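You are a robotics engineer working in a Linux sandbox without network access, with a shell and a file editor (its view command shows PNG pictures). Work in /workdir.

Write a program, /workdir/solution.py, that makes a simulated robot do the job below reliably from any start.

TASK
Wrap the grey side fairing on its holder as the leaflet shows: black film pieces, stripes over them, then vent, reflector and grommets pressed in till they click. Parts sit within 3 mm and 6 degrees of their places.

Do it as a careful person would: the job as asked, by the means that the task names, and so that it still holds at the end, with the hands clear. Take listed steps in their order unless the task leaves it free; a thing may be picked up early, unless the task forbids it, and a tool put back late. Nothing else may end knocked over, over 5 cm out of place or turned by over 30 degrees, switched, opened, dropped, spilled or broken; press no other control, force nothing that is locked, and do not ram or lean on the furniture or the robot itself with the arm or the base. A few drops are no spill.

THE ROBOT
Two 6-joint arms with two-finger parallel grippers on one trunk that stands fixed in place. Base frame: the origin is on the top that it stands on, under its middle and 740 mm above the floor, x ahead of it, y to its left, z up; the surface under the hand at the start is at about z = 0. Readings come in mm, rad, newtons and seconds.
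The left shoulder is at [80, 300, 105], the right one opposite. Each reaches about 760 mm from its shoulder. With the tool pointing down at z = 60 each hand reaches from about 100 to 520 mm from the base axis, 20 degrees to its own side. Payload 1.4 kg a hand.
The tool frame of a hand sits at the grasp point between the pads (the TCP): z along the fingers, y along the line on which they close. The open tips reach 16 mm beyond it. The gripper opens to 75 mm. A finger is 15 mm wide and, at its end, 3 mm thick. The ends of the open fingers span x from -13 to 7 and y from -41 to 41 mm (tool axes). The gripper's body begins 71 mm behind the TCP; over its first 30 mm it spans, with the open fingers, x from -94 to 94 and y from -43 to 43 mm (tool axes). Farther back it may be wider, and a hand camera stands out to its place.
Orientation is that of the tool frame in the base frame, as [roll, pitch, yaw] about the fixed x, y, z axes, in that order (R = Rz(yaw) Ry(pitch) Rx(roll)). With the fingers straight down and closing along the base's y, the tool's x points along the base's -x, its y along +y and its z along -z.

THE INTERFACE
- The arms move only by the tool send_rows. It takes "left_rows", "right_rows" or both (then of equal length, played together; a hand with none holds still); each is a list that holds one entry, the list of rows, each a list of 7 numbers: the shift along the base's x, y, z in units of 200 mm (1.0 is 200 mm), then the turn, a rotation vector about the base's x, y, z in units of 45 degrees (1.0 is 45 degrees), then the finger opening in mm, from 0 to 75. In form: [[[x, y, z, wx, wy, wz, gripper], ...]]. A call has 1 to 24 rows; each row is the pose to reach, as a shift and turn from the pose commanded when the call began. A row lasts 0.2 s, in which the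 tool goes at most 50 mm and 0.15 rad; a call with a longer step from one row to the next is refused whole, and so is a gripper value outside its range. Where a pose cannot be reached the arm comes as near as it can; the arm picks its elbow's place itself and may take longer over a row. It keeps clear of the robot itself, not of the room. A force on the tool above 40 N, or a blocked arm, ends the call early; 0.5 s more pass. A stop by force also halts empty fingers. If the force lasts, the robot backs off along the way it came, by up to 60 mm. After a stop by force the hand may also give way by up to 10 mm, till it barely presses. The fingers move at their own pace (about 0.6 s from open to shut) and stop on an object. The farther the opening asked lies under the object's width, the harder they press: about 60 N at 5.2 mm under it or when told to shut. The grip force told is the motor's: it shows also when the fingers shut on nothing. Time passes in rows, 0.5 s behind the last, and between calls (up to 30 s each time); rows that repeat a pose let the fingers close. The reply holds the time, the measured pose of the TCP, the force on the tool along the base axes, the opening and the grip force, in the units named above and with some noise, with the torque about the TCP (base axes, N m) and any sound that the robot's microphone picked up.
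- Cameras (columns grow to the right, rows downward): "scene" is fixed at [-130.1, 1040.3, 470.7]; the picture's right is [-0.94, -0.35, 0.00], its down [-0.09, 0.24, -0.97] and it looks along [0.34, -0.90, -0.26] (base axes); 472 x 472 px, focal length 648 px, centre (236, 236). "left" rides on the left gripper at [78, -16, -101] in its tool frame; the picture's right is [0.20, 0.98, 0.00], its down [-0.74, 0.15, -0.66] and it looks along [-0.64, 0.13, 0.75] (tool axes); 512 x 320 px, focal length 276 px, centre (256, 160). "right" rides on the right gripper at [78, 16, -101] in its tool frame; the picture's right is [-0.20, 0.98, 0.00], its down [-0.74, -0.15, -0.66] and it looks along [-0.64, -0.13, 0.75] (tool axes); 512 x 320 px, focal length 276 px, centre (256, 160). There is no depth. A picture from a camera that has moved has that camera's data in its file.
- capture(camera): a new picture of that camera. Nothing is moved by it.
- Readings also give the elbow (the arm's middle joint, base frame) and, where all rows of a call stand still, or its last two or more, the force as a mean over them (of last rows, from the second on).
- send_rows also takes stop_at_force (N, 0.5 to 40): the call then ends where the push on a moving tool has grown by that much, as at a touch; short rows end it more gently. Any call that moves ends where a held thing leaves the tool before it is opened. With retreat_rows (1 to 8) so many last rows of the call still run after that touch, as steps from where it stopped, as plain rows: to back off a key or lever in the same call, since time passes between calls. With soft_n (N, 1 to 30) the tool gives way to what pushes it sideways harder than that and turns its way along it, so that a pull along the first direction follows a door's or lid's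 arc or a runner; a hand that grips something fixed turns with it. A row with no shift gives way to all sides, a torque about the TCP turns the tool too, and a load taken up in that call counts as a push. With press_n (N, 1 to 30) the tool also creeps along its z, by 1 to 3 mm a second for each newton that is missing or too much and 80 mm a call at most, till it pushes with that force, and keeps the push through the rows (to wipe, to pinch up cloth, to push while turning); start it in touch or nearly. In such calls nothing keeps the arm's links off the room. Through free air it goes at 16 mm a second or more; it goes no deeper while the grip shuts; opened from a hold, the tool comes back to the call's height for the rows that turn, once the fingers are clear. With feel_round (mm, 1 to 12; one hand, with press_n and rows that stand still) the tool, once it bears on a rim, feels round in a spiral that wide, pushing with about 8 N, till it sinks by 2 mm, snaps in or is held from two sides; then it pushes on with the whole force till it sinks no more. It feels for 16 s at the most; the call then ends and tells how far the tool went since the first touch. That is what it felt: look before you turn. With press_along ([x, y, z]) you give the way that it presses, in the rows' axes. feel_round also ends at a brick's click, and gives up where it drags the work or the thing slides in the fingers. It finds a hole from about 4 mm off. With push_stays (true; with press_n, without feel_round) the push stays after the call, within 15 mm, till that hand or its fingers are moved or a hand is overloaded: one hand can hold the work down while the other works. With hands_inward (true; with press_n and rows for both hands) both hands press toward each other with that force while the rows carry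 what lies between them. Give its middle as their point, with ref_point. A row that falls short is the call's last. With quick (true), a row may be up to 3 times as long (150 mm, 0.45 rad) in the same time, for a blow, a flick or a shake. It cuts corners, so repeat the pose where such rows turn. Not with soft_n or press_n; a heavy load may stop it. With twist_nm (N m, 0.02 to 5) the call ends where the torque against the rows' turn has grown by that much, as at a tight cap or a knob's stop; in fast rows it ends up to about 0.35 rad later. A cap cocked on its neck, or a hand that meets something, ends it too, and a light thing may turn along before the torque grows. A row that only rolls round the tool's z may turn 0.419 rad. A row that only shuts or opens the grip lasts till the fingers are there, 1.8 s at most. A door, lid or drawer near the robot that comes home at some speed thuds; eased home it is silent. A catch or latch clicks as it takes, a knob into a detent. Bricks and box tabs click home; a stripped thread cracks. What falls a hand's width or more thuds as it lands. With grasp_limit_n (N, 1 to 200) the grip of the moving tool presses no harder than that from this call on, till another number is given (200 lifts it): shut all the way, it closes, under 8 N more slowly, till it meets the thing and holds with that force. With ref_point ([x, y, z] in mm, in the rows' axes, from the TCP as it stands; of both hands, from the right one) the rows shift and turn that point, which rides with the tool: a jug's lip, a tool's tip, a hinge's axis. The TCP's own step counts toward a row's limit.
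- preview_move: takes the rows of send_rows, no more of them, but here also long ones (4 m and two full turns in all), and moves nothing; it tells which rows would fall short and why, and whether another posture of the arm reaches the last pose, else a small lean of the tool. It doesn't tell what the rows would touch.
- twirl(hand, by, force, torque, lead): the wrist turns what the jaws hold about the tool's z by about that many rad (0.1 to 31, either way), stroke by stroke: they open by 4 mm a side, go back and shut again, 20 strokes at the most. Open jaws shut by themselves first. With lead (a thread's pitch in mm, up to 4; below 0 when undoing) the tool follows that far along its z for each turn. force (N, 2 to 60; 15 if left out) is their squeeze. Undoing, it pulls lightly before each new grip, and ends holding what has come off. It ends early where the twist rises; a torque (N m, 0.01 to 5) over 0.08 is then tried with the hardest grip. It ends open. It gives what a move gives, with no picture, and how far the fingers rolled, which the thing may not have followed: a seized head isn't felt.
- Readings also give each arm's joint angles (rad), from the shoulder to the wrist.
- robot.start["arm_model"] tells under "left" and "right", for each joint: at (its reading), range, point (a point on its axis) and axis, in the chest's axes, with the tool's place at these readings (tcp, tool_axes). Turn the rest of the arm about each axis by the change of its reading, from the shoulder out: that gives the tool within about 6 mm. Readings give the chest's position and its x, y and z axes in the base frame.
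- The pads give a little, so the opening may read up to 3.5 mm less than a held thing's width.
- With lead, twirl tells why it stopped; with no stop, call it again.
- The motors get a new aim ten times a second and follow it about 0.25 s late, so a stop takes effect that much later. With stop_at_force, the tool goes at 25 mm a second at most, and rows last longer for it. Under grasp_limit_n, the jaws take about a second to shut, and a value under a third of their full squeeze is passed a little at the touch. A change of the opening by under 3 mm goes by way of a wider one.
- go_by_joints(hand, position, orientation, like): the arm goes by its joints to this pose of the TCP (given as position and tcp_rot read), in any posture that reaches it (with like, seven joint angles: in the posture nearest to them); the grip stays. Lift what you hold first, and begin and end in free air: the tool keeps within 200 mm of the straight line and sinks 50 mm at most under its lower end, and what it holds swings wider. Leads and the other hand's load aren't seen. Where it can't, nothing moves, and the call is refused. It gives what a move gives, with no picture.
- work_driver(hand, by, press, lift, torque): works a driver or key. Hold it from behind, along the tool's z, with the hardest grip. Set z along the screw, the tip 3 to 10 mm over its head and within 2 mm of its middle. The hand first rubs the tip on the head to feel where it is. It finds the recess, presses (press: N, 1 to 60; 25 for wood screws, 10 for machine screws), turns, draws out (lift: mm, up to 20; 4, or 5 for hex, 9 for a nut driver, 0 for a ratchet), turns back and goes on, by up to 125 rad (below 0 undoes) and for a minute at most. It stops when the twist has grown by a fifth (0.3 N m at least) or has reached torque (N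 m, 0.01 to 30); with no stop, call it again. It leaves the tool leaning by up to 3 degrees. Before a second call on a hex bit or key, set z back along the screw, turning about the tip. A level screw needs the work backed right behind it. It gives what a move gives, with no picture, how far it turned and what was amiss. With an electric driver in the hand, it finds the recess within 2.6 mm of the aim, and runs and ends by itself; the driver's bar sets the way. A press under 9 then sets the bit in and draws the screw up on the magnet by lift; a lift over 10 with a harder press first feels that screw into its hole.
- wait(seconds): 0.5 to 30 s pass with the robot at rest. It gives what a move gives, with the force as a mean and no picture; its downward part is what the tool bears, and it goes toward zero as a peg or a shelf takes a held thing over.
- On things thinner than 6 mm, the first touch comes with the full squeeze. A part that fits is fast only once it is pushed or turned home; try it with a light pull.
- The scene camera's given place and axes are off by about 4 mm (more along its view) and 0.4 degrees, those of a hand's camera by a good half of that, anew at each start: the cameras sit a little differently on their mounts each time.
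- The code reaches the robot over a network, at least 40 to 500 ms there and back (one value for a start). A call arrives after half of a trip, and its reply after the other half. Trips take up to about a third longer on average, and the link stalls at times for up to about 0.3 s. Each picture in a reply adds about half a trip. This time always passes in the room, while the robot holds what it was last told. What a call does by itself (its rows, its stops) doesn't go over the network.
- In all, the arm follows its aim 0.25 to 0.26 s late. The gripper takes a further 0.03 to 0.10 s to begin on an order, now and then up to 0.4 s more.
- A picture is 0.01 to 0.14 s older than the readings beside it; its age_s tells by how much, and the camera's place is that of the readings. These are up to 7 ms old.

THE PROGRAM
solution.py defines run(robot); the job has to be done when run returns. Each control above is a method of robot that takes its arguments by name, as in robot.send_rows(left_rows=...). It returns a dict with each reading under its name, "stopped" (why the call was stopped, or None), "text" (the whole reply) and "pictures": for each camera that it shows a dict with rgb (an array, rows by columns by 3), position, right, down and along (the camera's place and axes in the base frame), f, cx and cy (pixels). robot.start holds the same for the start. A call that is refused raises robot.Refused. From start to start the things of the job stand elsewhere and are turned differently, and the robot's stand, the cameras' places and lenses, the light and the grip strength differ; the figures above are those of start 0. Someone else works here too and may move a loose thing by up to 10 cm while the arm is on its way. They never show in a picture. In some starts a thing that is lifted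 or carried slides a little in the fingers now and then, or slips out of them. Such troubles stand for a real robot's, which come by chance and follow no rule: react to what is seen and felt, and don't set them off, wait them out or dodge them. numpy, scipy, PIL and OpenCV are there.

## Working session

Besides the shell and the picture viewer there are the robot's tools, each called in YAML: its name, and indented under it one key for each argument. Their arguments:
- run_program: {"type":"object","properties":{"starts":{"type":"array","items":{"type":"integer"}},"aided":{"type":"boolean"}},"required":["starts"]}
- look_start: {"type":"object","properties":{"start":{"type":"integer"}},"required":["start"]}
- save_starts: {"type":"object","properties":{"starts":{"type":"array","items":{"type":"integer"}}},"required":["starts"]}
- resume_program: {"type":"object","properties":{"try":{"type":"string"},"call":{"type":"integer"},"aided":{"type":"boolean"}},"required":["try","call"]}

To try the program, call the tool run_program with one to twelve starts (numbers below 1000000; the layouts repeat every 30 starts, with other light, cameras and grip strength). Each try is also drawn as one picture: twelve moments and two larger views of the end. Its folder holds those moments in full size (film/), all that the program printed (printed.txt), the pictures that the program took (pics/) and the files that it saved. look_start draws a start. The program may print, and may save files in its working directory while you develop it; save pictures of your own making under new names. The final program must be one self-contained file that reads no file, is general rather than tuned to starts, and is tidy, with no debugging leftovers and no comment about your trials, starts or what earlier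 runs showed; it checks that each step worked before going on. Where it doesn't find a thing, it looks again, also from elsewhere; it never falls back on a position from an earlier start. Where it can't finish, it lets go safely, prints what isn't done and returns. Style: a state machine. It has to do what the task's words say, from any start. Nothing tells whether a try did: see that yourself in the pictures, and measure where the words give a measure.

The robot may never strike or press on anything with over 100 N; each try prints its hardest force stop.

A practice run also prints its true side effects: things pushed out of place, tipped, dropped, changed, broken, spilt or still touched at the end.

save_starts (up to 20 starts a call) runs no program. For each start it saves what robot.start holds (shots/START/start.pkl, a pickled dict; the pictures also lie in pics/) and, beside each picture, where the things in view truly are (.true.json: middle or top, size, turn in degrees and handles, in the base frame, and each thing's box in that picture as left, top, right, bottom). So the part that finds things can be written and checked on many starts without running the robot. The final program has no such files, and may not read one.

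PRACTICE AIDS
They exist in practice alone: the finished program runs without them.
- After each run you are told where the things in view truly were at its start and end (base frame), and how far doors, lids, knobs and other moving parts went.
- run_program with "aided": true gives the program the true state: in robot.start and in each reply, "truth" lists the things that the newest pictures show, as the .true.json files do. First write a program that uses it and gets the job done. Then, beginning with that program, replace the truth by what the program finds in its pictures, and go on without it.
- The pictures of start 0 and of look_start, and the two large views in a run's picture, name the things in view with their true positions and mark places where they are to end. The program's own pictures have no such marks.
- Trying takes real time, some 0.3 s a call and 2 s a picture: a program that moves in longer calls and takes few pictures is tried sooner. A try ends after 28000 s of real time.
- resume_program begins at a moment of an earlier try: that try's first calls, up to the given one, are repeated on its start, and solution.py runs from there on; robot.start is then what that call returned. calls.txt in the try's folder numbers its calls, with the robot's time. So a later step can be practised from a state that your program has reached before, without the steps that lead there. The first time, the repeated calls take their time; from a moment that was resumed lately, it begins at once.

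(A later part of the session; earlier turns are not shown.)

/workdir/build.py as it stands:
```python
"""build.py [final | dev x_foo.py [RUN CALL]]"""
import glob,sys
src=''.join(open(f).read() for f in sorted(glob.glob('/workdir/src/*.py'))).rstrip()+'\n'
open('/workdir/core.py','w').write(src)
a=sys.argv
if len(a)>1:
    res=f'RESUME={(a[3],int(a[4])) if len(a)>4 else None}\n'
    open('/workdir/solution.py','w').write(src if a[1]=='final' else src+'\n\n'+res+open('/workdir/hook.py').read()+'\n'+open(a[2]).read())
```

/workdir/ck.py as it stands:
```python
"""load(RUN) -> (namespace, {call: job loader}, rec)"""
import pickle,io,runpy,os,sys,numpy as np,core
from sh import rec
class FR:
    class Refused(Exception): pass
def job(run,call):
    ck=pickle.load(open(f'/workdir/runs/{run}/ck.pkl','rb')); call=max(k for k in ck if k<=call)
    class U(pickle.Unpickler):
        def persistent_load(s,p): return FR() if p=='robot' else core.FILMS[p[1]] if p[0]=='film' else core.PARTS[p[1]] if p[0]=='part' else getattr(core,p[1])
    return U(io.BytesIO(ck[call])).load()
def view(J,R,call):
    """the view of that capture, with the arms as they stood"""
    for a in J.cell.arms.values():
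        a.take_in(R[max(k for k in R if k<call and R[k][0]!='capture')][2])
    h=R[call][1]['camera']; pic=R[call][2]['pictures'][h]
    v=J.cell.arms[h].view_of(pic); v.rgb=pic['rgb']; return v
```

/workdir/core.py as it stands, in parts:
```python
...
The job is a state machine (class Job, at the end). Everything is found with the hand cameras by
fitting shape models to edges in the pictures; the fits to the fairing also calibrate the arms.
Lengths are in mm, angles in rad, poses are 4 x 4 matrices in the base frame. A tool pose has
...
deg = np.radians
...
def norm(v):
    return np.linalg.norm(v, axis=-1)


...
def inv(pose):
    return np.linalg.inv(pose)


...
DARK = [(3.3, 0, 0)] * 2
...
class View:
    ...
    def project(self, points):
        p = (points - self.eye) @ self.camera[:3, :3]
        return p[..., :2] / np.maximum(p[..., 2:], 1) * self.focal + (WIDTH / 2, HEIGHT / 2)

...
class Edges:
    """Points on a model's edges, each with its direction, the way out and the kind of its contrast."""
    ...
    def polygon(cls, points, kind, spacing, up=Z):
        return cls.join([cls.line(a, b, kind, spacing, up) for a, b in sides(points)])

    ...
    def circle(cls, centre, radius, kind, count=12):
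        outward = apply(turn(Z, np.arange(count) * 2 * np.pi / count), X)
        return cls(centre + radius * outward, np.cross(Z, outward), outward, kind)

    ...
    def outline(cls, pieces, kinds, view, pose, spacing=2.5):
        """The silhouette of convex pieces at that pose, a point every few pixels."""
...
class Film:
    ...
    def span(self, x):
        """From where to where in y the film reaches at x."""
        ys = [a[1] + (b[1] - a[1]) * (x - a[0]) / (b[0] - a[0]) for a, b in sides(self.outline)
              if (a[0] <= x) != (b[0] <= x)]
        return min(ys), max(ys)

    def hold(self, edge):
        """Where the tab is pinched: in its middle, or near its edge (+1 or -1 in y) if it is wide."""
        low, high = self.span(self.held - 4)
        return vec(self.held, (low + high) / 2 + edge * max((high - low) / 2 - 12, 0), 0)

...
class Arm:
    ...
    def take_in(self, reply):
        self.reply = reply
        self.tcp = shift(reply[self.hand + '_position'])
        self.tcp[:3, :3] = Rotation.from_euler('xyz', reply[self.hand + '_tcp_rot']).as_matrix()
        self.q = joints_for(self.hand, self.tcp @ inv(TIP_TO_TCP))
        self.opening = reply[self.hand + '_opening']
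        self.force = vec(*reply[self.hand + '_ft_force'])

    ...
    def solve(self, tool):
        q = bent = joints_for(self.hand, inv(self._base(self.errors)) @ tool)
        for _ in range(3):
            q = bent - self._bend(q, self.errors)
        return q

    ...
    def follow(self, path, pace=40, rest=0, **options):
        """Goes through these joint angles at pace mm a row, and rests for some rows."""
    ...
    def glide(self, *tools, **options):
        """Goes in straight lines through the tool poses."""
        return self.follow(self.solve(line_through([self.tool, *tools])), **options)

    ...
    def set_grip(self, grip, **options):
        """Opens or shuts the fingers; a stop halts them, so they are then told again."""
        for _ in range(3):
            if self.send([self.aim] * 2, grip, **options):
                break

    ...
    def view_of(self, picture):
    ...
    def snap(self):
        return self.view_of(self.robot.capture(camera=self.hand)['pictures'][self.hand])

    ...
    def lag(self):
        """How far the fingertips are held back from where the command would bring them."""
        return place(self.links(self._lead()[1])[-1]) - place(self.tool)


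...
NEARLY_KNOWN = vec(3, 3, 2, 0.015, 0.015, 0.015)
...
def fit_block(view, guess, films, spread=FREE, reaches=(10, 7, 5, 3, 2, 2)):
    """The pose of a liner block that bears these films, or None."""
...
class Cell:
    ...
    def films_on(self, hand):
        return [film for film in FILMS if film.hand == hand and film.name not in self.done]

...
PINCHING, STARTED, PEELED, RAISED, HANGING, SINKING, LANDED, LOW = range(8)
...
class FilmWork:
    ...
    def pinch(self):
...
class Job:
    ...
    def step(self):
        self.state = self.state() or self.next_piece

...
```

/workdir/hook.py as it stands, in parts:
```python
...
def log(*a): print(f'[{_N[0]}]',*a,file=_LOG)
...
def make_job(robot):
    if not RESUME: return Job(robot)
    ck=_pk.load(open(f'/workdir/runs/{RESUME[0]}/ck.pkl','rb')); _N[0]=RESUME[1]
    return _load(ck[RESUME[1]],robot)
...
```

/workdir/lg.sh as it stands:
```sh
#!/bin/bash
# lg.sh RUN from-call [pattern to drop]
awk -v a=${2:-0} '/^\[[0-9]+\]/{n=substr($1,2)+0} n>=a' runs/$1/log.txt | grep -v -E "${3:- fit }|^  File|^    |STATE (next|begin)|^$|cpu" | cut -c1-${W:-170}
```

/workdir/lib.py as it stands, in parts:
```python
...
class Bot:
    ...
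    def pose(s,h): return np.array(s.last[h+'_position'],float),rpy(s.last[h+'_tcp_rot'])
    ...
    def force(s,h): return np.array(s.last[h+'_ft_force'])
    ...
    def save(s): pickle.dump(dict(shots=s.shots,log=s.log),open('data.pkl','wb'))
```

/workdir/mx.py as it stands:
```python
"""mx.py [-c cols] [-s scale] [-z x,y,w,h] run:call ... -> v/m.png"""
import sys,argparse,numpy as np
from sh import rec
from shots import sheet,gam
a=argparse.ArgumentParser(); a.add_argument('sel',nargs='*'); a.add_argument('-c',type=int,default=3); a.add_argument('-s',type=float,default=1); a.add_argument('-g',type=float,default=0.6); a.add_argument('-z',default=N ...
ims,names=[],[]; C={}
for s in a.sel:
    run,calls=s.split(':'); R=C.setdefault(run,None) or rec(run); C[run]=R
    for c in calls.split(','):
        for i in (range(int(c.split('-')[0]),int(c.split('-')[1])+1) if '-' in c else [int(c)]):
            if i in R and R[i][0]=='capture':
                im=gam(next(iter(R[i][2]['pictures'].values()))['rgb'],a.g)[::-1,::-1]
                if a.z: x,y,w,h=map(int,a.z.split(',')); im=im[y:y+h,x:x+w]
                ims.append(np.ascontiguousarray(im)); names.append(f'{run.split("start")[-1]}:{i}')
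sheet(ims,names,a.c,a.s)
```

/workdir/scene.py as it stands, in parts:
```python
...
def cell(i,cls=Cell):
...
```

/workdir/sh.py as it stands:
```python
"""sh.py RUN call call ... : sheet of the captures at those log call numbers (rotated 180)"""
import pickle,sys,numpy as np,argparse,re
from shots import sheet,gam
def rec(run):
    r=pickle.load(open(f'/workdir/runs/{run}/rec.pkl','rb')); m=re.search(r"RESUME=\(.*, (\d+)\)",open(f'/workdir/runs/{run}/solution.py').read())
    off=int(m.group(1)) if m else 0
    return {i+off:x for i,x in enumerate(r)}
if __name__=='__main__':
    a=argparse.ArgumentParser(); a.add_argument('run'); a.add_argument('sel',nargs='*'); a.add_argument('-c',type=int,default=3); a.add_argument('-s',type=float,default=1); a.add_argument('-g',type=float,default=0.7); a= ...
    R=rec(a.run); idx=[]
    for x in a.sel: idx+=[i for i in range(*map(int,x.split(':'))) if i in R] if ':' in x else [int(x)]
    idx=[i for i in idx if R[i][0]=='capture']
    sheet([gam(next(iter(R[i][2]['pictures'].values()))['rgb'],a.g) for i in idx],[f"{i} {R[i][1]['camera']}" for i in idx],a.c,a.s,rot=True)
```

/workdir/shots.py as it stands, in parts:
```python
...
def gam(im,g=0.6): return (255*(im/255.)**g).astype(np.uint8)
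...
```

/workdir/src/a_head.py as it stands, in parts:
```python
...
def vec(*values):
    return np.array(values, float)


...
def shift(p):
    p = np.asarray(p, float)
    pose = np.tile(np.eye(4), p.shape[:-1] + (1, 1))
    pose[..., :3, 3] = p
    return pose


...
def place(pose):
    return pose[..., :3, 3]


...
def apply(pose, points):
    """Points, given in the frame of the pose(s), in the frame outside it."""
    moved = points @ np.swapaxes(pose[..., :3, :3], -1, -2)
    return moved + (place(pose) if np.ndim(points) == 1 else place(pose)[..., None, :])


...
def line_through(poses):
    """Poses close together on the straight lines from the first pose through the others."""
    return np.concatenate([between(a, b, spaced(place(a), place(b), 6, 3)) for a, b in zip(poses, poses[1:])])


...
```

View /workdir/v/m.png

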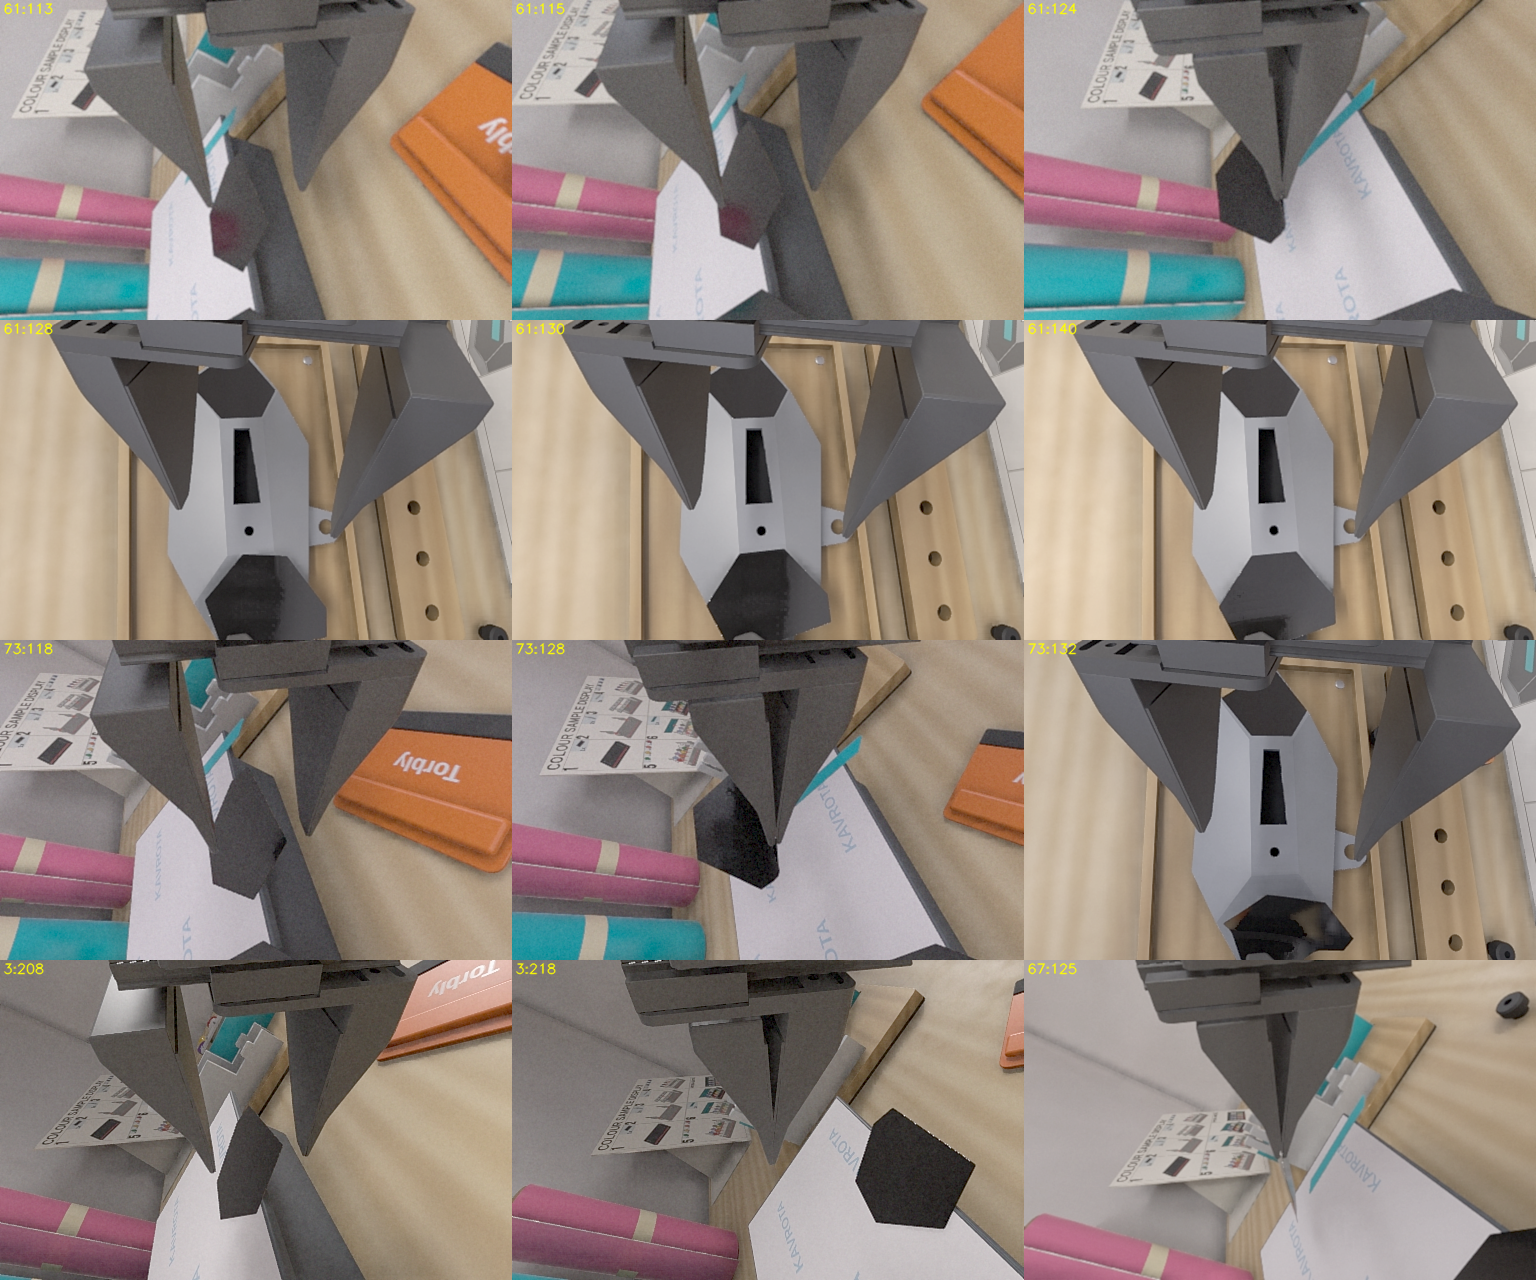

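```bash
cd /workdir; cat > x_short.py <<'E'
@dev
def run(robot):
    job=make_job(robot); w=job.work; arm=w.holder
    job.step(); arm.snap(); log('pinched',arm.opening,arm.force)
    tools=w.tools(); B=w.cell.blocks[arm.hand]
    upward = shift(apply(B, vec(5, 0, 14)) - place(B))
    way = line_through([tools[PINCHING], upward @ tools[PINCHING], *tools[STARTED:RAISED + 1]])
    log(len(way))
    for p in way[:11]:
        ok=arm.follow(arm.solve(p[None]),pace=4,in_air=False,rest=1); arm.snap()
        log(ok,'cmd',(place(p)-place(tools[0]))@B[:3,:3],'at',(place(arm.tool)-place(tools[0]))@B[:3,:3],'F',arm.force@B[:3,:3],'op',arm.opening)
E
python3 build.py dev x_short.py 035_start73 116; sed -n 114,122p runs/035_start73/calls.txt | cut -c1-120; grep -n "def line_through" -A8 src/a_head.py
```

```text
114 217.8 s capture
115 224.0 s send_rows
116 224.1 s capture
117 226.1 s send_rows
118 226.2 s capture
119 227.9 s send_rows
120 231.0 s send_rows
121 232.2 s send_rows
122 233.4 s send_rows
102:def line_through(poses):
103-    """Poses close together on the straight lines from the first pose through the others."""
104-    return np.concatenate([between(a, b, spaced(place(a), place(b), 6, 3)) for a, b in zip(poses, poses[1:])])
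105-
106-
107-def grid(*axes):
108-    """All combinations of the values, as one flat array for each axis."""
109-    return [a.ravel() for a in np.meshgrid(*axes, indexing='ij')]
110-
```

resume_program:
  try: "035_start73"
  call: 116

```text
start 73: the program ran to its end; ended at 250 s after 28 calls; force stops 0; side effects: wp tail is still touched; picture: runs/036_start73/film.png
truly, at the start (base frame, mm): long black film piece middle [407.0, -217.0, 70.0], turned 177.0 degrees; teal vinyl stripe middle [366.0, -372.0, 70.0], turned 177.0 degrees; tapered black film piece middle [400.0, 248.0, 70.0], turned 4.0 degrees; red vinyl stripe middle [352.0, 406.0, 70.0], turned 4.0 degrees; pointed black film piece middle [356.0, 330.0, 70.0], turned 4.0 degrees; short black film piece middle [350.0, -295.0, 70.0], turned 177.0 degrees; black vent grille middle [149.0, 255.0, 10.0], turned 45.0 degrees; orange reflector middle [535.0, 70.0, 10.0], turned -136.0 degrees; rubber grommet middle [248.0, 195.0, 9.0], turned 51.0 degrees; rubber grommet middle [430.0, 86.0, 9.0], turned 29.0 degrees; rubber grommet middle [522.0, -113.0, 9.0], turned 31.0 degrees; liner block middle [426.0, 327.0, 35.0], turned -86.0 degrees; liner block middle [427.0, -291.0, 35.0], turned -93.0 degrees; orange felt squeegee middle [262.0, -289.0, 5.0], turned -61.0 degrees; stepped side panel middle [394.0, -470.0, 64.0], turned -90.0 degrees; stepped side panel middle [394.0, -515.0, 64.0], turned -90.0 degrees
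truly, at the end (base frame, mm): long black film piece middle [407.0, -217.0, 70.0], turned 177.0 degrees; teal vinyl stripe middle [366.0, -372.0, 70.0], turned 177.0 degrees; tapered black film piece middle [401.0, 248.0, 70.0], turned 4.0 degrees; red vinyl stripe middle [353.0, 406.0, 70.0], turned 4.0 degrees; pointed black film piece middle [315.0, 105.0, 34.0], turned -89.0 degrees; short black film piece middle [383.0, -305.0, 109.0], turned 175.0 degrees; black vent grille middle [149.0, 255.0, 10.0], turned 45.0 degrees; rubber grommet middle [248.0, 195.0, 9.0], turned 51.0 degrees; liner block middle [427.0, -291.0, 35.0], turned -93.0 degrees; orange felt squeegee middle [262.0, -289.0, 5.0], turned -61.0 degrees; stepped side panel middle [394.0, -470.0, 64.0], turned -90.0 degrees; liner block middle [426.0, 327.0, 35.0], turned -86.0 degrees; stepped side panel middle [394.0, -515.0, 64.0], turned -90.0 degrees; slotted rack middle [385.0, -515.0, 9.0], turned -90.0 degrees; teal header sign middle [385.0, -560.0, 40.0], turned 0.0 degrees; grey side fairing middle [317.0, 8.0, 27.0], turned -90.0 degrees
```

```bash
cd /workdir; W=150 ./lg.sh 036_start73 0 ' fit |STATE'; python3 mx.py -c 6 -s 1.2 -z 150,70,210,230 036_start73:116-150
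```

```text
[118] see_block True moved [-1.04  1.17  0.88] tool off [ 1.94 -0.71 -0.34]
[122] pinched 0.1 [-3.9  0.6  1.5]
[122] 16
[124] True cmd [ 1.67 -0.    4.67] at [1.46 0.42 2.62] F [-4.01 -2.35  0.82] op 0.1
[126] True cmd [3.33 0.   9.33] at [ 1.83 -0.41  4.58] F [-0.39  2.07 -3.  ] op 0.1
[128] True cmd [ 5. -0. 14.] at [2.11 0.25 4.83] F [ 2.43  0.7  -4.71] op 0.1
[130] True cmd [ 8.7  -1.92 17.61] at [ 6.5  -2.32 14.5 ] F [0.4  0.03 0.2 ] op 0.1
[132] True cmd [12.4  -3.84 21.21] at [13.59 -5.29 21.63] F [ 1.94  0.66 -2.41] op 0.1
[134] True cmd [16.1  -5.76 24.82] at [16.71 -6.53 24.82] F [ 0.02  0.9  -0.3 ] op 0.1
[136] True cmd [19.8  -7.67 28.42] at [20.36 -8.52 29.68] F [-0.44  2.77 -0.51] op 0.1
[138] True cmd [22.85 -8.79 33.05] at [22.82 -8.64 31.76] F [-0.69  1.04 -0.7 ] op 0.1
[140] True cmd [25.9  -9.9  37.68] at [26.25 -9.95 37.72] F [-0.55  0.45 -1.8 ] op 0.1
[142] True cmd [ 28.96 -11.01  42.3 ] at [ 28.7  -10.29  40.92] F [ 0.44 -0.57 -2.1 ] op 0.1
[144] True cmd [ 32.01 -12.12  46.93] at [ 31.5  -12.69  46.28] F [-0.45  0.56 -0.4 ] op 0.1
```

View /workdir/v/m.png

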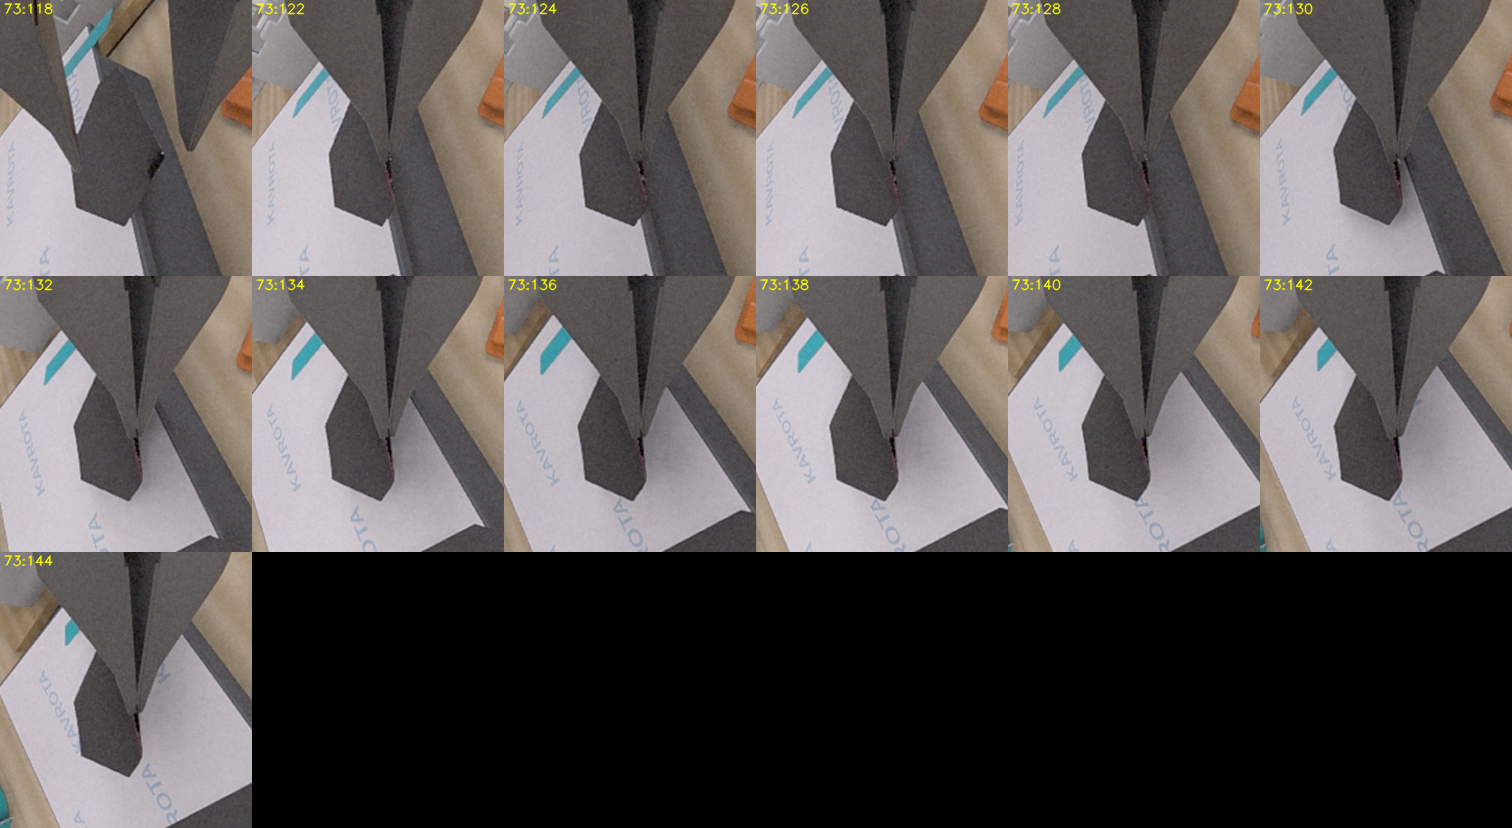

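```bash
cd /workdir; cat > t_hinge.py <<'E'
import sys,numpy as np,cv2,core
from core import *
from ck import *
from shots import gam
from PIL import Image
run='036_start73'; J=job('035_start73',116); R=rec(run); print(sorted(R)[:5])
w=J.work; f=w.film; print(f.outline[:,:2].round(1),f.joints,f.held,f.hold(1))
ims=[]
for call in (118,122,144):
    h=R[call][1]['camera']; pic=R[call][2]['pictures'][h]
    for a in J.cell.arms.values(): a.take_in(R[max(k for k in R if k<call and R[k][0]!='capture')][2])
    v=J.cell.arms[h].view_of(pic)
    if call<144:
        fit=fit_block(v,J.cell.blocks[h],J.cell.films_on(h),NEARLY_KNOWN); B=fit.pose
        print(call,'tips in film frame',apply(inv(B@f.on_liner),place(v.tool)))
    im=cv2.resize(gam(pic['rgb'],0.5),None,fx=7,fy=7,interpolation=cv2.INTER_CUBIC)
    def dot(p,c):
        u=(v.project(p)*7).astype(int); cv2.circle(im,tuple(u.tolist()),2,c,-1)
    if call<144:
        for p in Edges.polygon(f.outline,DARK,2).points: dot(apply(B@f.on_liner,p),(255,255,0))
        for x in f.joints[1:-1]:
            for y in np.arange(*f.span(x),2): dot(apply(B@f.on_liner,vec(x,y,0)),(0,255,0))
    for z in range(-15,16,5):
        for x in (0,12,26): dot(apply(v.tool,vec(x,0,z)),(255,0,0))
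    im=im[::-1,::-1][150*7:270*7,200*7:300*7]; ims.append(im)
Image.fromarray(np.hstack(ims)).save('v/m.png')
E
python3 t_hinge.py
```

```text
[116, 117, 118, 119, 120]
[[ 30.7  16.4]
 [ -0.7  40.4]
 [-30.7  25.5]
 [-20.4 -38.3]
 [ -3.3 -40.4]
 [ 30.7 -15.8]] [-30.68387303 -15.34193652   0.          15.34193652  30.68387303] -20.84193651546784 [-20.84193652  16.45010229   0.        ]
118 tips in film frame [-18.48541544  15.54079105   3.44370985]
122 tips in film frame [-19.02413245  16.15312256   7.17777868]
```

View /workdir/v/m.png

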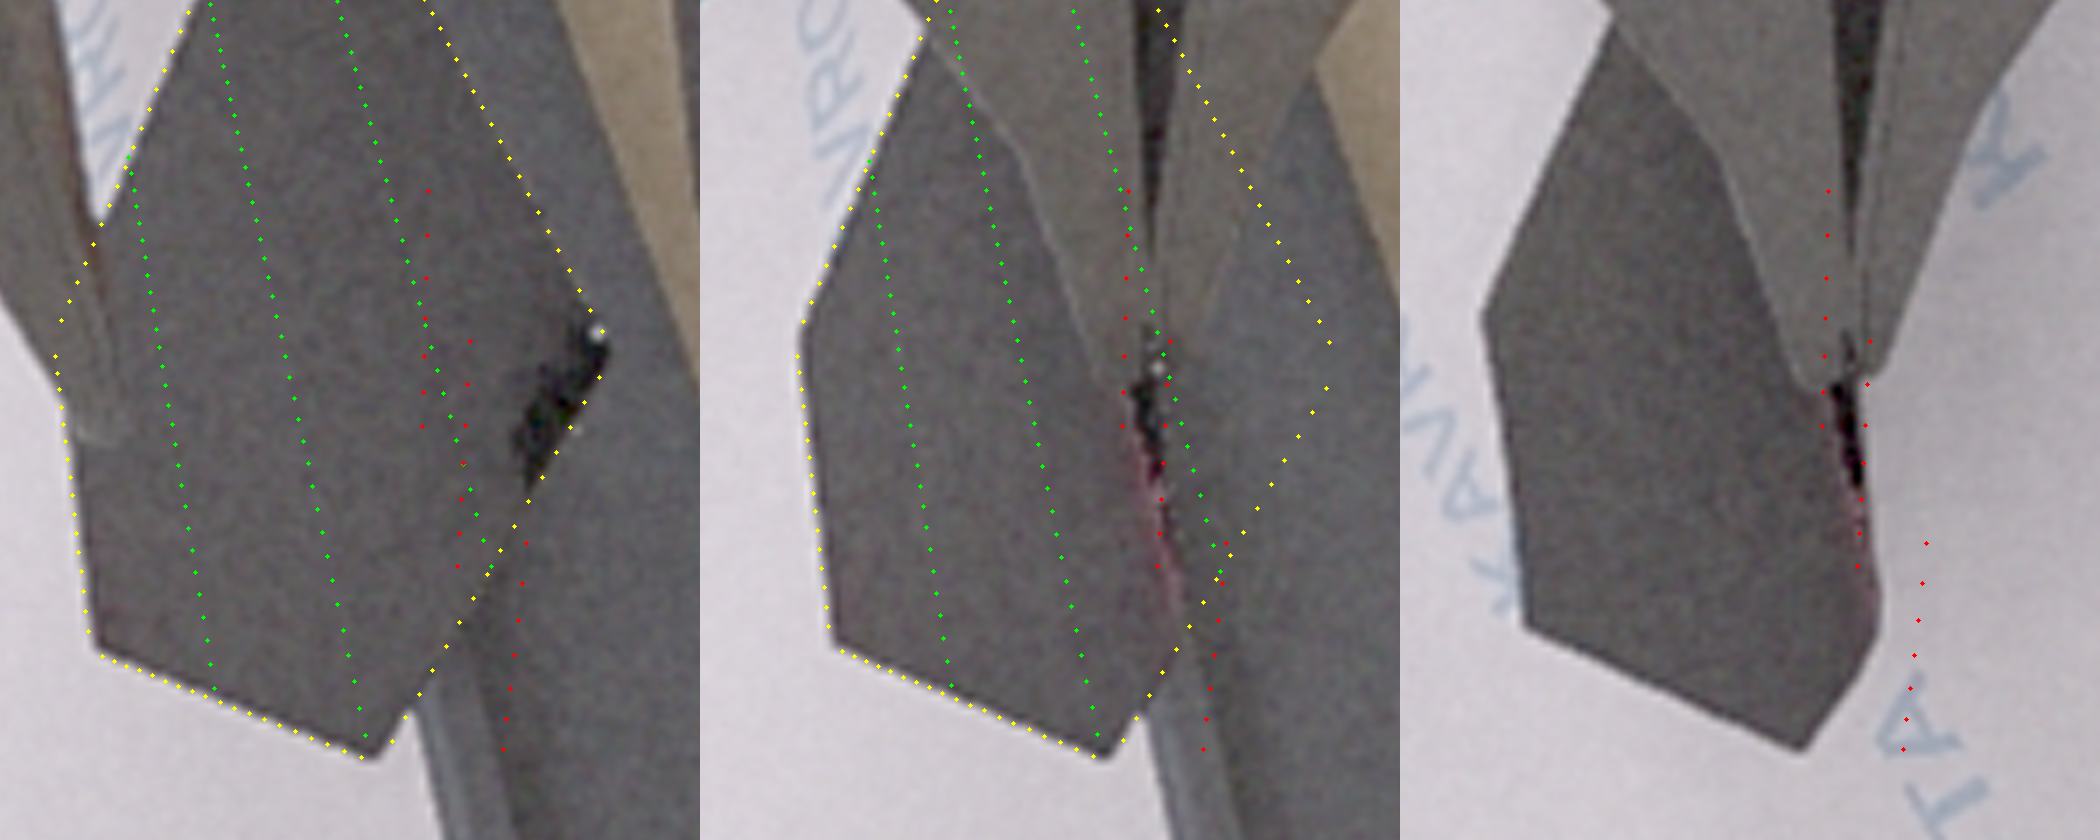

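```bash
cd /workdir; cat > x_short.py <<'E'
@dev
def run(robot):
    job=make_job(robot); w=job.work; arm=w.holder
    job.step(); arm.snap(); log('pinched',arm.opening,arm.force)
    tools=w.tools(); B=w.cell.blocks[arm.hand]
    upward = shift(apply(B, vec(5, 0, 14)) - place(B))
    way = line_through([tools[PINCHING], upward @ tools[PINCHING], *tools[STARTED:RAISED + 1]])
    for p in way[:5]:
        ok=arm.follow(arm.solve(p[None]),pace=4,in_air=False,rest=1)
        log(ok,'cmd',(place(p)-place(tools[0]))@B[:3,:3],'at',(place(arm.tool)-place(tools[0]))@B[:3,:3],'F',arm.force@B[:3,:3],'op',arm.opening)
    arm.follow(arm.solve(way[5:]),pace=10); arm.snap(); log('up')
    robot.wait(seconds=20); arm.snap(); log('waited')
    t=arm.tool
    arm.glide(shift(40*Z)@t,t,shift(40*Z)@t,t,pace=40,rest=2); arm.snap(); log('shaken')
    arm.set_grip(3); arm.snap(); log('3',arm.opening)
    arm.set_grip(8); arm.snap(); log('8',arm.opening)
    arm.set_grip(0); arm.snap(); log('0',arm.opening)
E
python3 build.py dev x_short.py 035_start73 116
```

```text
(no output)
```

resume_program:
  try: "035_start73"
  call: 116

```text
start 73: the program ran to its end; ended at 270 s after 23 calls; force stops 0; side effects: wp tail is still touched; picture: runs/037_start73/film.png
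truly, at the start (base frame, mm): long black film piece middle [407.0, -217.0, 70.0], turned 177.0 degrees; teal vinyl stripe middle [366.0, -372.0, 70.0], turned 177.0 degrees; tapered black film piece middle [400.0, 248.0, 70.0], turned 4.0 degrees; red vinyl stripe middle [352.0, 406.0, 70.0], turned 4.0 degrees; pointed black film piece middle [356.0, 330.0, 70.0], turned 4.0 degrees; short black film piece middle [350.0, -295.0, 70.0], turned 177.0 degrees; black vent grille middle [149.0, 255.0, 10.0], turned 45.0 degrees; orange reflector middle [535.0, 70.0, 10.0], turned -136.0 degrees; rubber grommet middle [248.0, 195.0, 9.0], turned 51.0 degrees; rubber grommet middle [430.0, 86.0, 9.0], turned 29.0 degrees; rubber grommet middle [522.0, -113.0, 9.0], turned 31.0 degrees; liner block middle [426.0, 327.0, 35.0], turned -86.0 degrees; liner block middle [427.0, -291.0, 35.0], turned -93.0 degrees; orange felt squeegee middle [262.0, -289.0, 5.0], turned -61.0 degrees; stepped side panel middle [394.0, -470.0, 64.0], turned -90.0 degrees; stepped side panel middle [394.0, -515.0, 64.0], turned -90.0 degrees
truly, at the end (base frame, mm): long black film piece middle [406.0, -217.0, 70.0], turned 177.0 degrees; teal vinyl stripe middle [365.0, -372.0, 70.0], turned 177.0 degrees; tapered black film piece middle [401.0, 248.0, 70.0], turned 4.0 degrees; red vinyl stripe middle [353.0, 406.0, 70.0], turned 4.0 degrees; pointed black film piece middle [315.0, 105.0, 34.0], turned -89.0 degrees; short black film piece middle [376.0, -310.0, 131.0], turned 175.0 degrees; black vent grille middle [149.0, 255.0, 10.0], turned 45.0 degrees; rubber grommet middle [248.0, 195.0, 9.0], turned 51.0 degrees; rubber grommet middle [430.0, 86.0, 9.0], turned 29.0 degrees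; liner block middle [427.0, -291.0, 35.0], turned -93.0 degrees; orange felt squeegee middle [262.0, -289.0, 5.0], turned -61.0 degrees; stepped side panel middle [394.0, -470.0, 64.0], turned -90.0 degrees; liner block middle [426.0, 327.0, 35.0], turned -86.0 degrees; stepped side panel middle [394.0, -515.0, 64.0], turned -90.0 degrees; slotted rack middle [385.0, -515.0, 9.0], turned -90.0 degrees; grey side fairing middle [317.0, 8.0, 27.0], turned -90.0 degrees
```

```bash
cd /workdir; W=150 ./lg.sh 037_start73 0 ' fit |STATE'; python3 mx.py -c 4 -s 1.2 -z 130,70,250,230 037_start73:116-160
```

```text
[118] see_block True moved [-1.21  1.25  0.87] tool off [ 2.   -0.97 -0.31]
[122] pinched 0.1 [ 0.1 -0.6 -0.6]
[123] True cmd [ 1.67 -0.    4.67] at [1.74 0.4  2.  ] F [-3.89 -1.53 -0.78] op 0.1
[124] True cmd [3.33 0.   9.33] at [ 2.12 -0.57  4.19] F [ 2.7   1.12 -3.81] op 0.1
[125] True cmd [ 5. -0. 14.] at [2.17 0.64 4.69] F [ 3.73  0.71 -5.02] op 0.1
[126] True cmd [ 8.7  -1.92 17.61] at [ 2.44 -0.89  6.24] F [-1.18  0.8  -1.  ] op 0.1
[127] True cmd [12.4  -3.84 21.21] at [12.38 -4.8  20.04] F [-1.82  1.35 -0.99] op 0.1
[129] up
[131] waited
[133] shaken
[135] 3 2.2
[137] 8 8.7
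[139] 0 0.1
```

View /workdir/v/m.png

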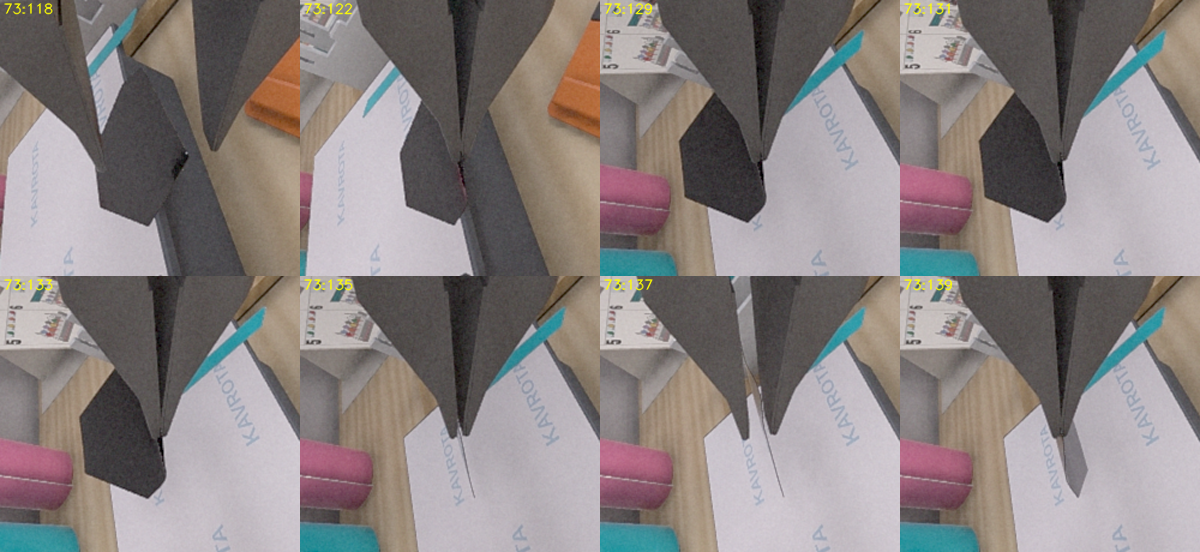

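```bash
cd /workdir; cat > x_short.py <<'E'
@dev
def run(robot):
    job=make_job(robot); w=job.work; arm=w.holder; f=w.film
    f.joints=np.linspace(-.5,.5,4)*f.length
    h0=f.hold(1); f.held=-25.5; f.hinge=f.joints[1]-f.held; f.free=f.length/2-f.held
    f.hold=lambda e: vec(f.held,19,0)
    job.step(); v=arm.snap(); fit=fit_block(v,w.cell.blocks[arm.hand],w.cell.films_on(arm.hand),NEARLY_KNOWN)
    log('pinched',apply(inv(fit.pose@f.on_liner),place(v.tool)))
    tools=w.tools(); B=w.cell.blocks[arm.hand]
    upward = shift(apply(B, vec(5, 0, 14)) - place(B))
    way = line_through([tools[PINCHING], upward @ tools[PINCHING], *tools[STARTED:RAISED + 1]])
    for p in way[:7]:
        ok=arm.follow(arm.solve(p[None]),pace=4,in_air=False,rest=1); arm.snap()
        log(ok,'cmd',(place(p)-place(tools[0]))@B[:3,:3],'at',(place(arm.tool)-place(tools[0]))@B[:3,:3],'F',arm.force@B[:3,:3],'op',arm.opening)
    arm.follow(arm.solve(way[7:]),pace=10); arm.snap(); log('up')
E
python3 build.py dev x_short.py 035_start73 116
```

```text
(no output)
```

resume_program:
  try: "035_start73"
  call: 116

```text
start 73: the program ran to its end; ended at 245 s after 22 calls; force stops 0; side effects: wp tail is still touched; picture: runs/038_start73/film.png
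truly, at the start (base frame, mm): long black film piece middle [407.0, -217.0, 70.0], turned 177.0 degrees; teal vinyl stripe middle [366.0, -372.0, 70.0], turned 177.0 degrees; tapered black film piece middle [400.0, 248.0, 70.0], turned 4.0 degrees; red vinyl stripe middle [352.0, 406.0, 70.0], turned 4.0 degrees; pointed black film piece middle [356.0, 330.0, 70.0], turned 4.0 degrees; short black film piece middle [350.0, -295.0, 70.0], turned 177.0 degrees; black vent grille middle [149.0, 255.0, 10.0], turned 45.0 degrees; orange reflector middle [535.0, 70.0, 10.0], turned -136.0 degrees; rubber grommet middle [248.0, 195.0, 9.0], turned 51.0 degrees; rubber grommet middle [430.0, 86.0, 9.0], turned 29.0 degrees; rubber grommet middle [522.0, -113.0, 9.0], turned 31.0 degrees; liner block middle [426.0, 327.0, 35.0], turned -86.0 degrees; liner block middle [427.0, -291.0, 35.0], turned -93.0 degrees; orange felt squeegee middle [262.0, -289.0, 5.0], turned -61.0 degrees; stepped side panel middle [394.0, -470.0, 64.0], turned -90.0 degrees; stepped side panel middle [394.0, -515.0, 64.0], turned -90.0 degrees
truly, at the end (base frame, mm): long black film piece middle [407.0, -217.0, 70.0], turned 177.0 degrees; teal vinyl stripe middle [366.0, -372.0, 70.0], turned 177.0 degrees; tapered black film piece middle [401.0, 248.0, 70.0], turned 4.0 degrees; red vinyl stripe middle [353.0, 406.0, 70.0], turned 4.0 degrees; pointed black film piece middle [315.0, 105.0, 34.0], turned -89.0 degrees; short black film piece middle [392.0, -314.0, 144.0], turned 175.0 degrees; black vent grille middle [149.0, 255.0, 10.0], turned 45.0 degrees; rubber grommet middle [248.0, 195.0, 9.0], turned 51.0 degrees; rubber grommet middle [430.0, 86.0, 9.0], turned 29.0 degrees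; liner block middle [427.0, -291.0, 35.0], turned -93.0 degrees; orange felt squeegee middle [262.0, -289.0, 5.0], turned -61.0 degrees; stepped side panel middle [394.0, -470.0, 64.0], turned -90.0 degrees; liner block middle [426.0, 327.0, 35.0], turned -86.0 degrees; stepped side panel middle [394.0, -515.0, 64.0], turned -90.0 degrees; slotted rack middle [385.0, -515.0, 9.0], turned -90.0 degrees; grey side fairing middle [317.0, 8.0, 27.0], turned -90.0 degrees
```

```bash
cd /workdir; r=$(ls runs | tail -1); W=150 ./lg.sh $r 0 ' fit |STATE'; python3 mx.py -c 5 -s 1.1 -z 130,70,250,230 $r:116-160
```

```text
[118] see_block True moved [-1.2   0.96  0.56] tool off [ 2.26 -1.32  0.7 ]
[122] pinched [-23.34  18.51  10.66]
[124] True cmd [ 1.67 -0.    4.67] at [ 0.32 -0.2   0.96] F [-2.02  0.13 -0.79] op 0.1
[126] True cmd [ 3.33 -0.    9.33] at [ 0.7  -0.38  2.48] F [-0.47  0.76  0.  ] op 0.1
[128] True cmd [ 5. -0. 14.] at [ 0.8  -0.36  3.51] F [-0.58 -0.35 -0.8 ] op 0.1
[130] True cmd [ 9.17 -2.56 16.71] at [ 3.01 -0.82  6.19] F [ 0.28  0.22 -1.4 ] op 0.1
[132] True cmd [13.34 -5.12 19.43] at [12.94 -5.28 18.36] F [-0.34  0.47 -0.1 ] op 0.1
[134] True cmd [17.51 -7.67 22.14] at [17.72 -7.27 21.11] F [ 0.02  0.91 -0.  ] op 0.1
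[136] True cmd [20.54 -8.78 26.73] at [21.1  -9.   25.26] F [-0.14  0.39 -0.6 ] op 0.1
[138] up
```

View /workdir/v/m.png

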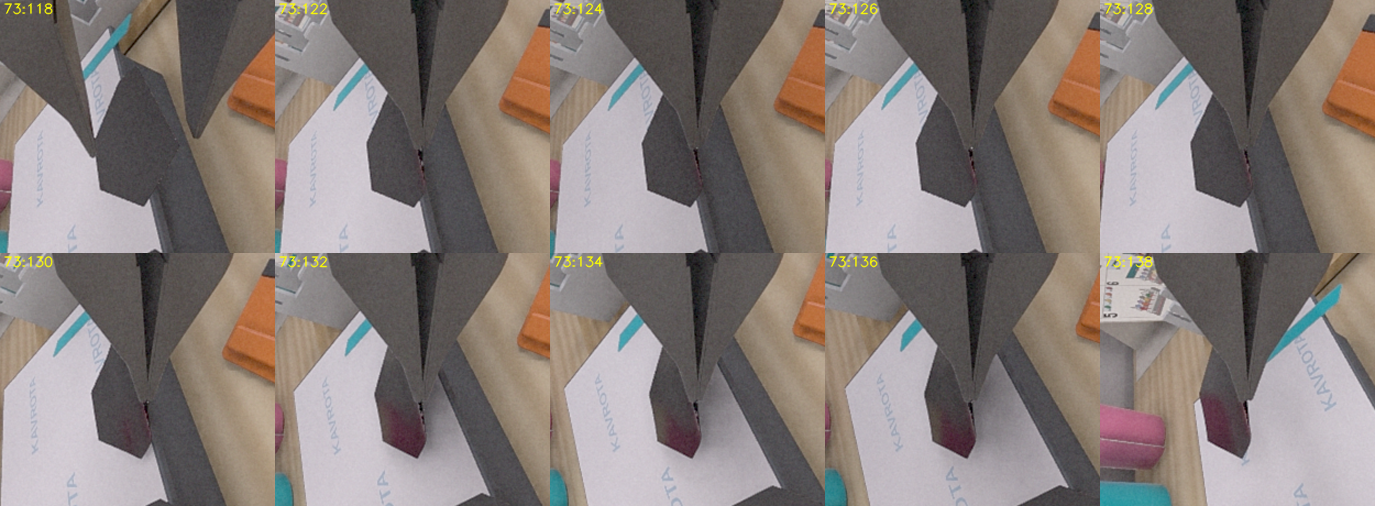

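```bash
cd /workdir; grep -H -E "lags|plan " runs/035_start*/log.txt | sed 's/runs.035_start//; s/.log.txt//' | awk '/plan/{n=$3" "$7$8} /lags/{print $1,n,$3,$4,$5,$6,$7}' ; sel=$(grep -H lags runs/035_start*/log.txt | sed 's/runs.//; s/.log.txt:.\([0-9]*\).*/:\1/'); python3 mx.py -c 7 -s 0.8 -z 130,60,250,260 $sel
```

```text
11:[66] long pitch[35. [3, 2, 2, 0, 1]
20:[64] long pitch[35. [2, 0, 1, 2, 1]
3:[67] long pitch[35. [4, 1, 1, 1, 0]
3:[164] teal pitch[35. [1, 1, 2, 1, 3]
30:[65] tapered pitch[50. [1, 1, 1, 3, 1]
39:[66] tapered pitch[70. [2, 9, 9, 9, 1]
40:[63] tapered pitch[35. [3, 1, 2, 0, 1]
40:[156] red pitch[35. [0, 0, 1, 0, 1]
40:[224] pointed pitch[35. [8, 3, 1, 3, 0]
55:[63] tapered pitch[35. [2, 2, 1, 0, 2]
55:[137] red pitch[55. [2, 3, 4, 4, 5]
6:[65] long pitch[35. [3, 1, 1, 0, 2]
6:[137] teal pitch[35. [1, 1, 1, 1, 1]
61:[65] pointed pitch[35. [3, 0, 4, 2, 1]
61:[124] short pitch[35. [10, 1, 1, 0, 2]
61:[187] long pitch[35. [1, 0, 0, 1, 1]
67:[63] pointed pitch[35. [1, 1, 0, 0, 1]
67:[125] short pitch[35. [9, 21, 0, 1, 3]
73:[68] pointed pitch[35. [1, 0, 1, 2, 2]
73:[128] short pitch[40. [8, 21, 0, 0, 1]
82:[63] pointed pitch[35. [1, 1, 2, 0, 2]
```

View /workdir/v/m.png

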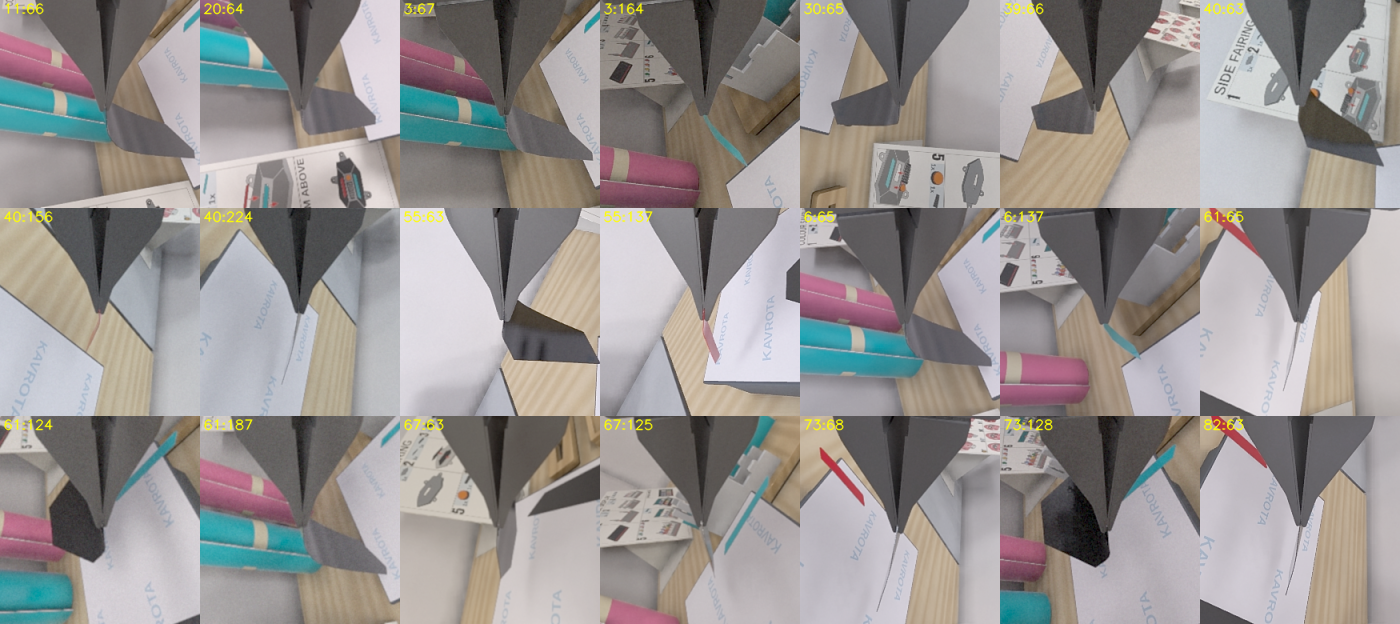

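```bash
cd /workdir; cat > x_short.py <<'E'
@dev
def run(robot):
    job=make_job(robot); w=job.work; arm=w.holder; f=w.film
    f.joints=np.linspace(-.5,.5,4)*f.length
    for held,y,pitch,skew in ((-18,2,35,0),(-16,-24,35,0),(-22,16,35,-30),(-22,16,35,25),(-22,22,35,0),(-22,16,25,0)):
        f.held=held; f.hinge=f.joints[1]-f.held; f.free=f.length/2-f.held
        f.hold=lambda e: vec(held,y,0)
        w.pitches[0]=deg(pitch); w.skew=deg(skew)
        try:
            arm.glide(w.tools()[0]@shift(-25*Z),pace=8,rest=1,grip=44)
            w.pinch()
        except Trouble as e: log(held,y,pitch,skew,e); continue
        v=arm.snap(); fit=fit_block(v,w.cell.blocks[arm.hand],w.cell.films_on(arm.hand),NEARLY_KNOWN)
        log('pinched',held,y,pitch,skew,apply(inv(fit.pose@f.on_liner),place(v.tool)))
        t=w.tools()[0]; B=w.cell.blocks[arm.hand]; t0=arm.tool
        arm.glide(shift(apply(B, vec(3, 0, 10)) - place(B))@t,pace=4,in_air=False,rest=2); arm.snap()
        at=(place(arm.tool)-place(t0))@B[:3,:3]; log('  at',at,'lag',arm.lag())
        if norm(arm.lag())<3: break
        arm.glide(t,pace=4,in_air=False,rest=1); arm.set_grip(44); arm.glide(t@shift(-25*Z),pace=8)
E
python3 build.py dev x_short.py 035_start73 116
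```

```text
(no output)
```

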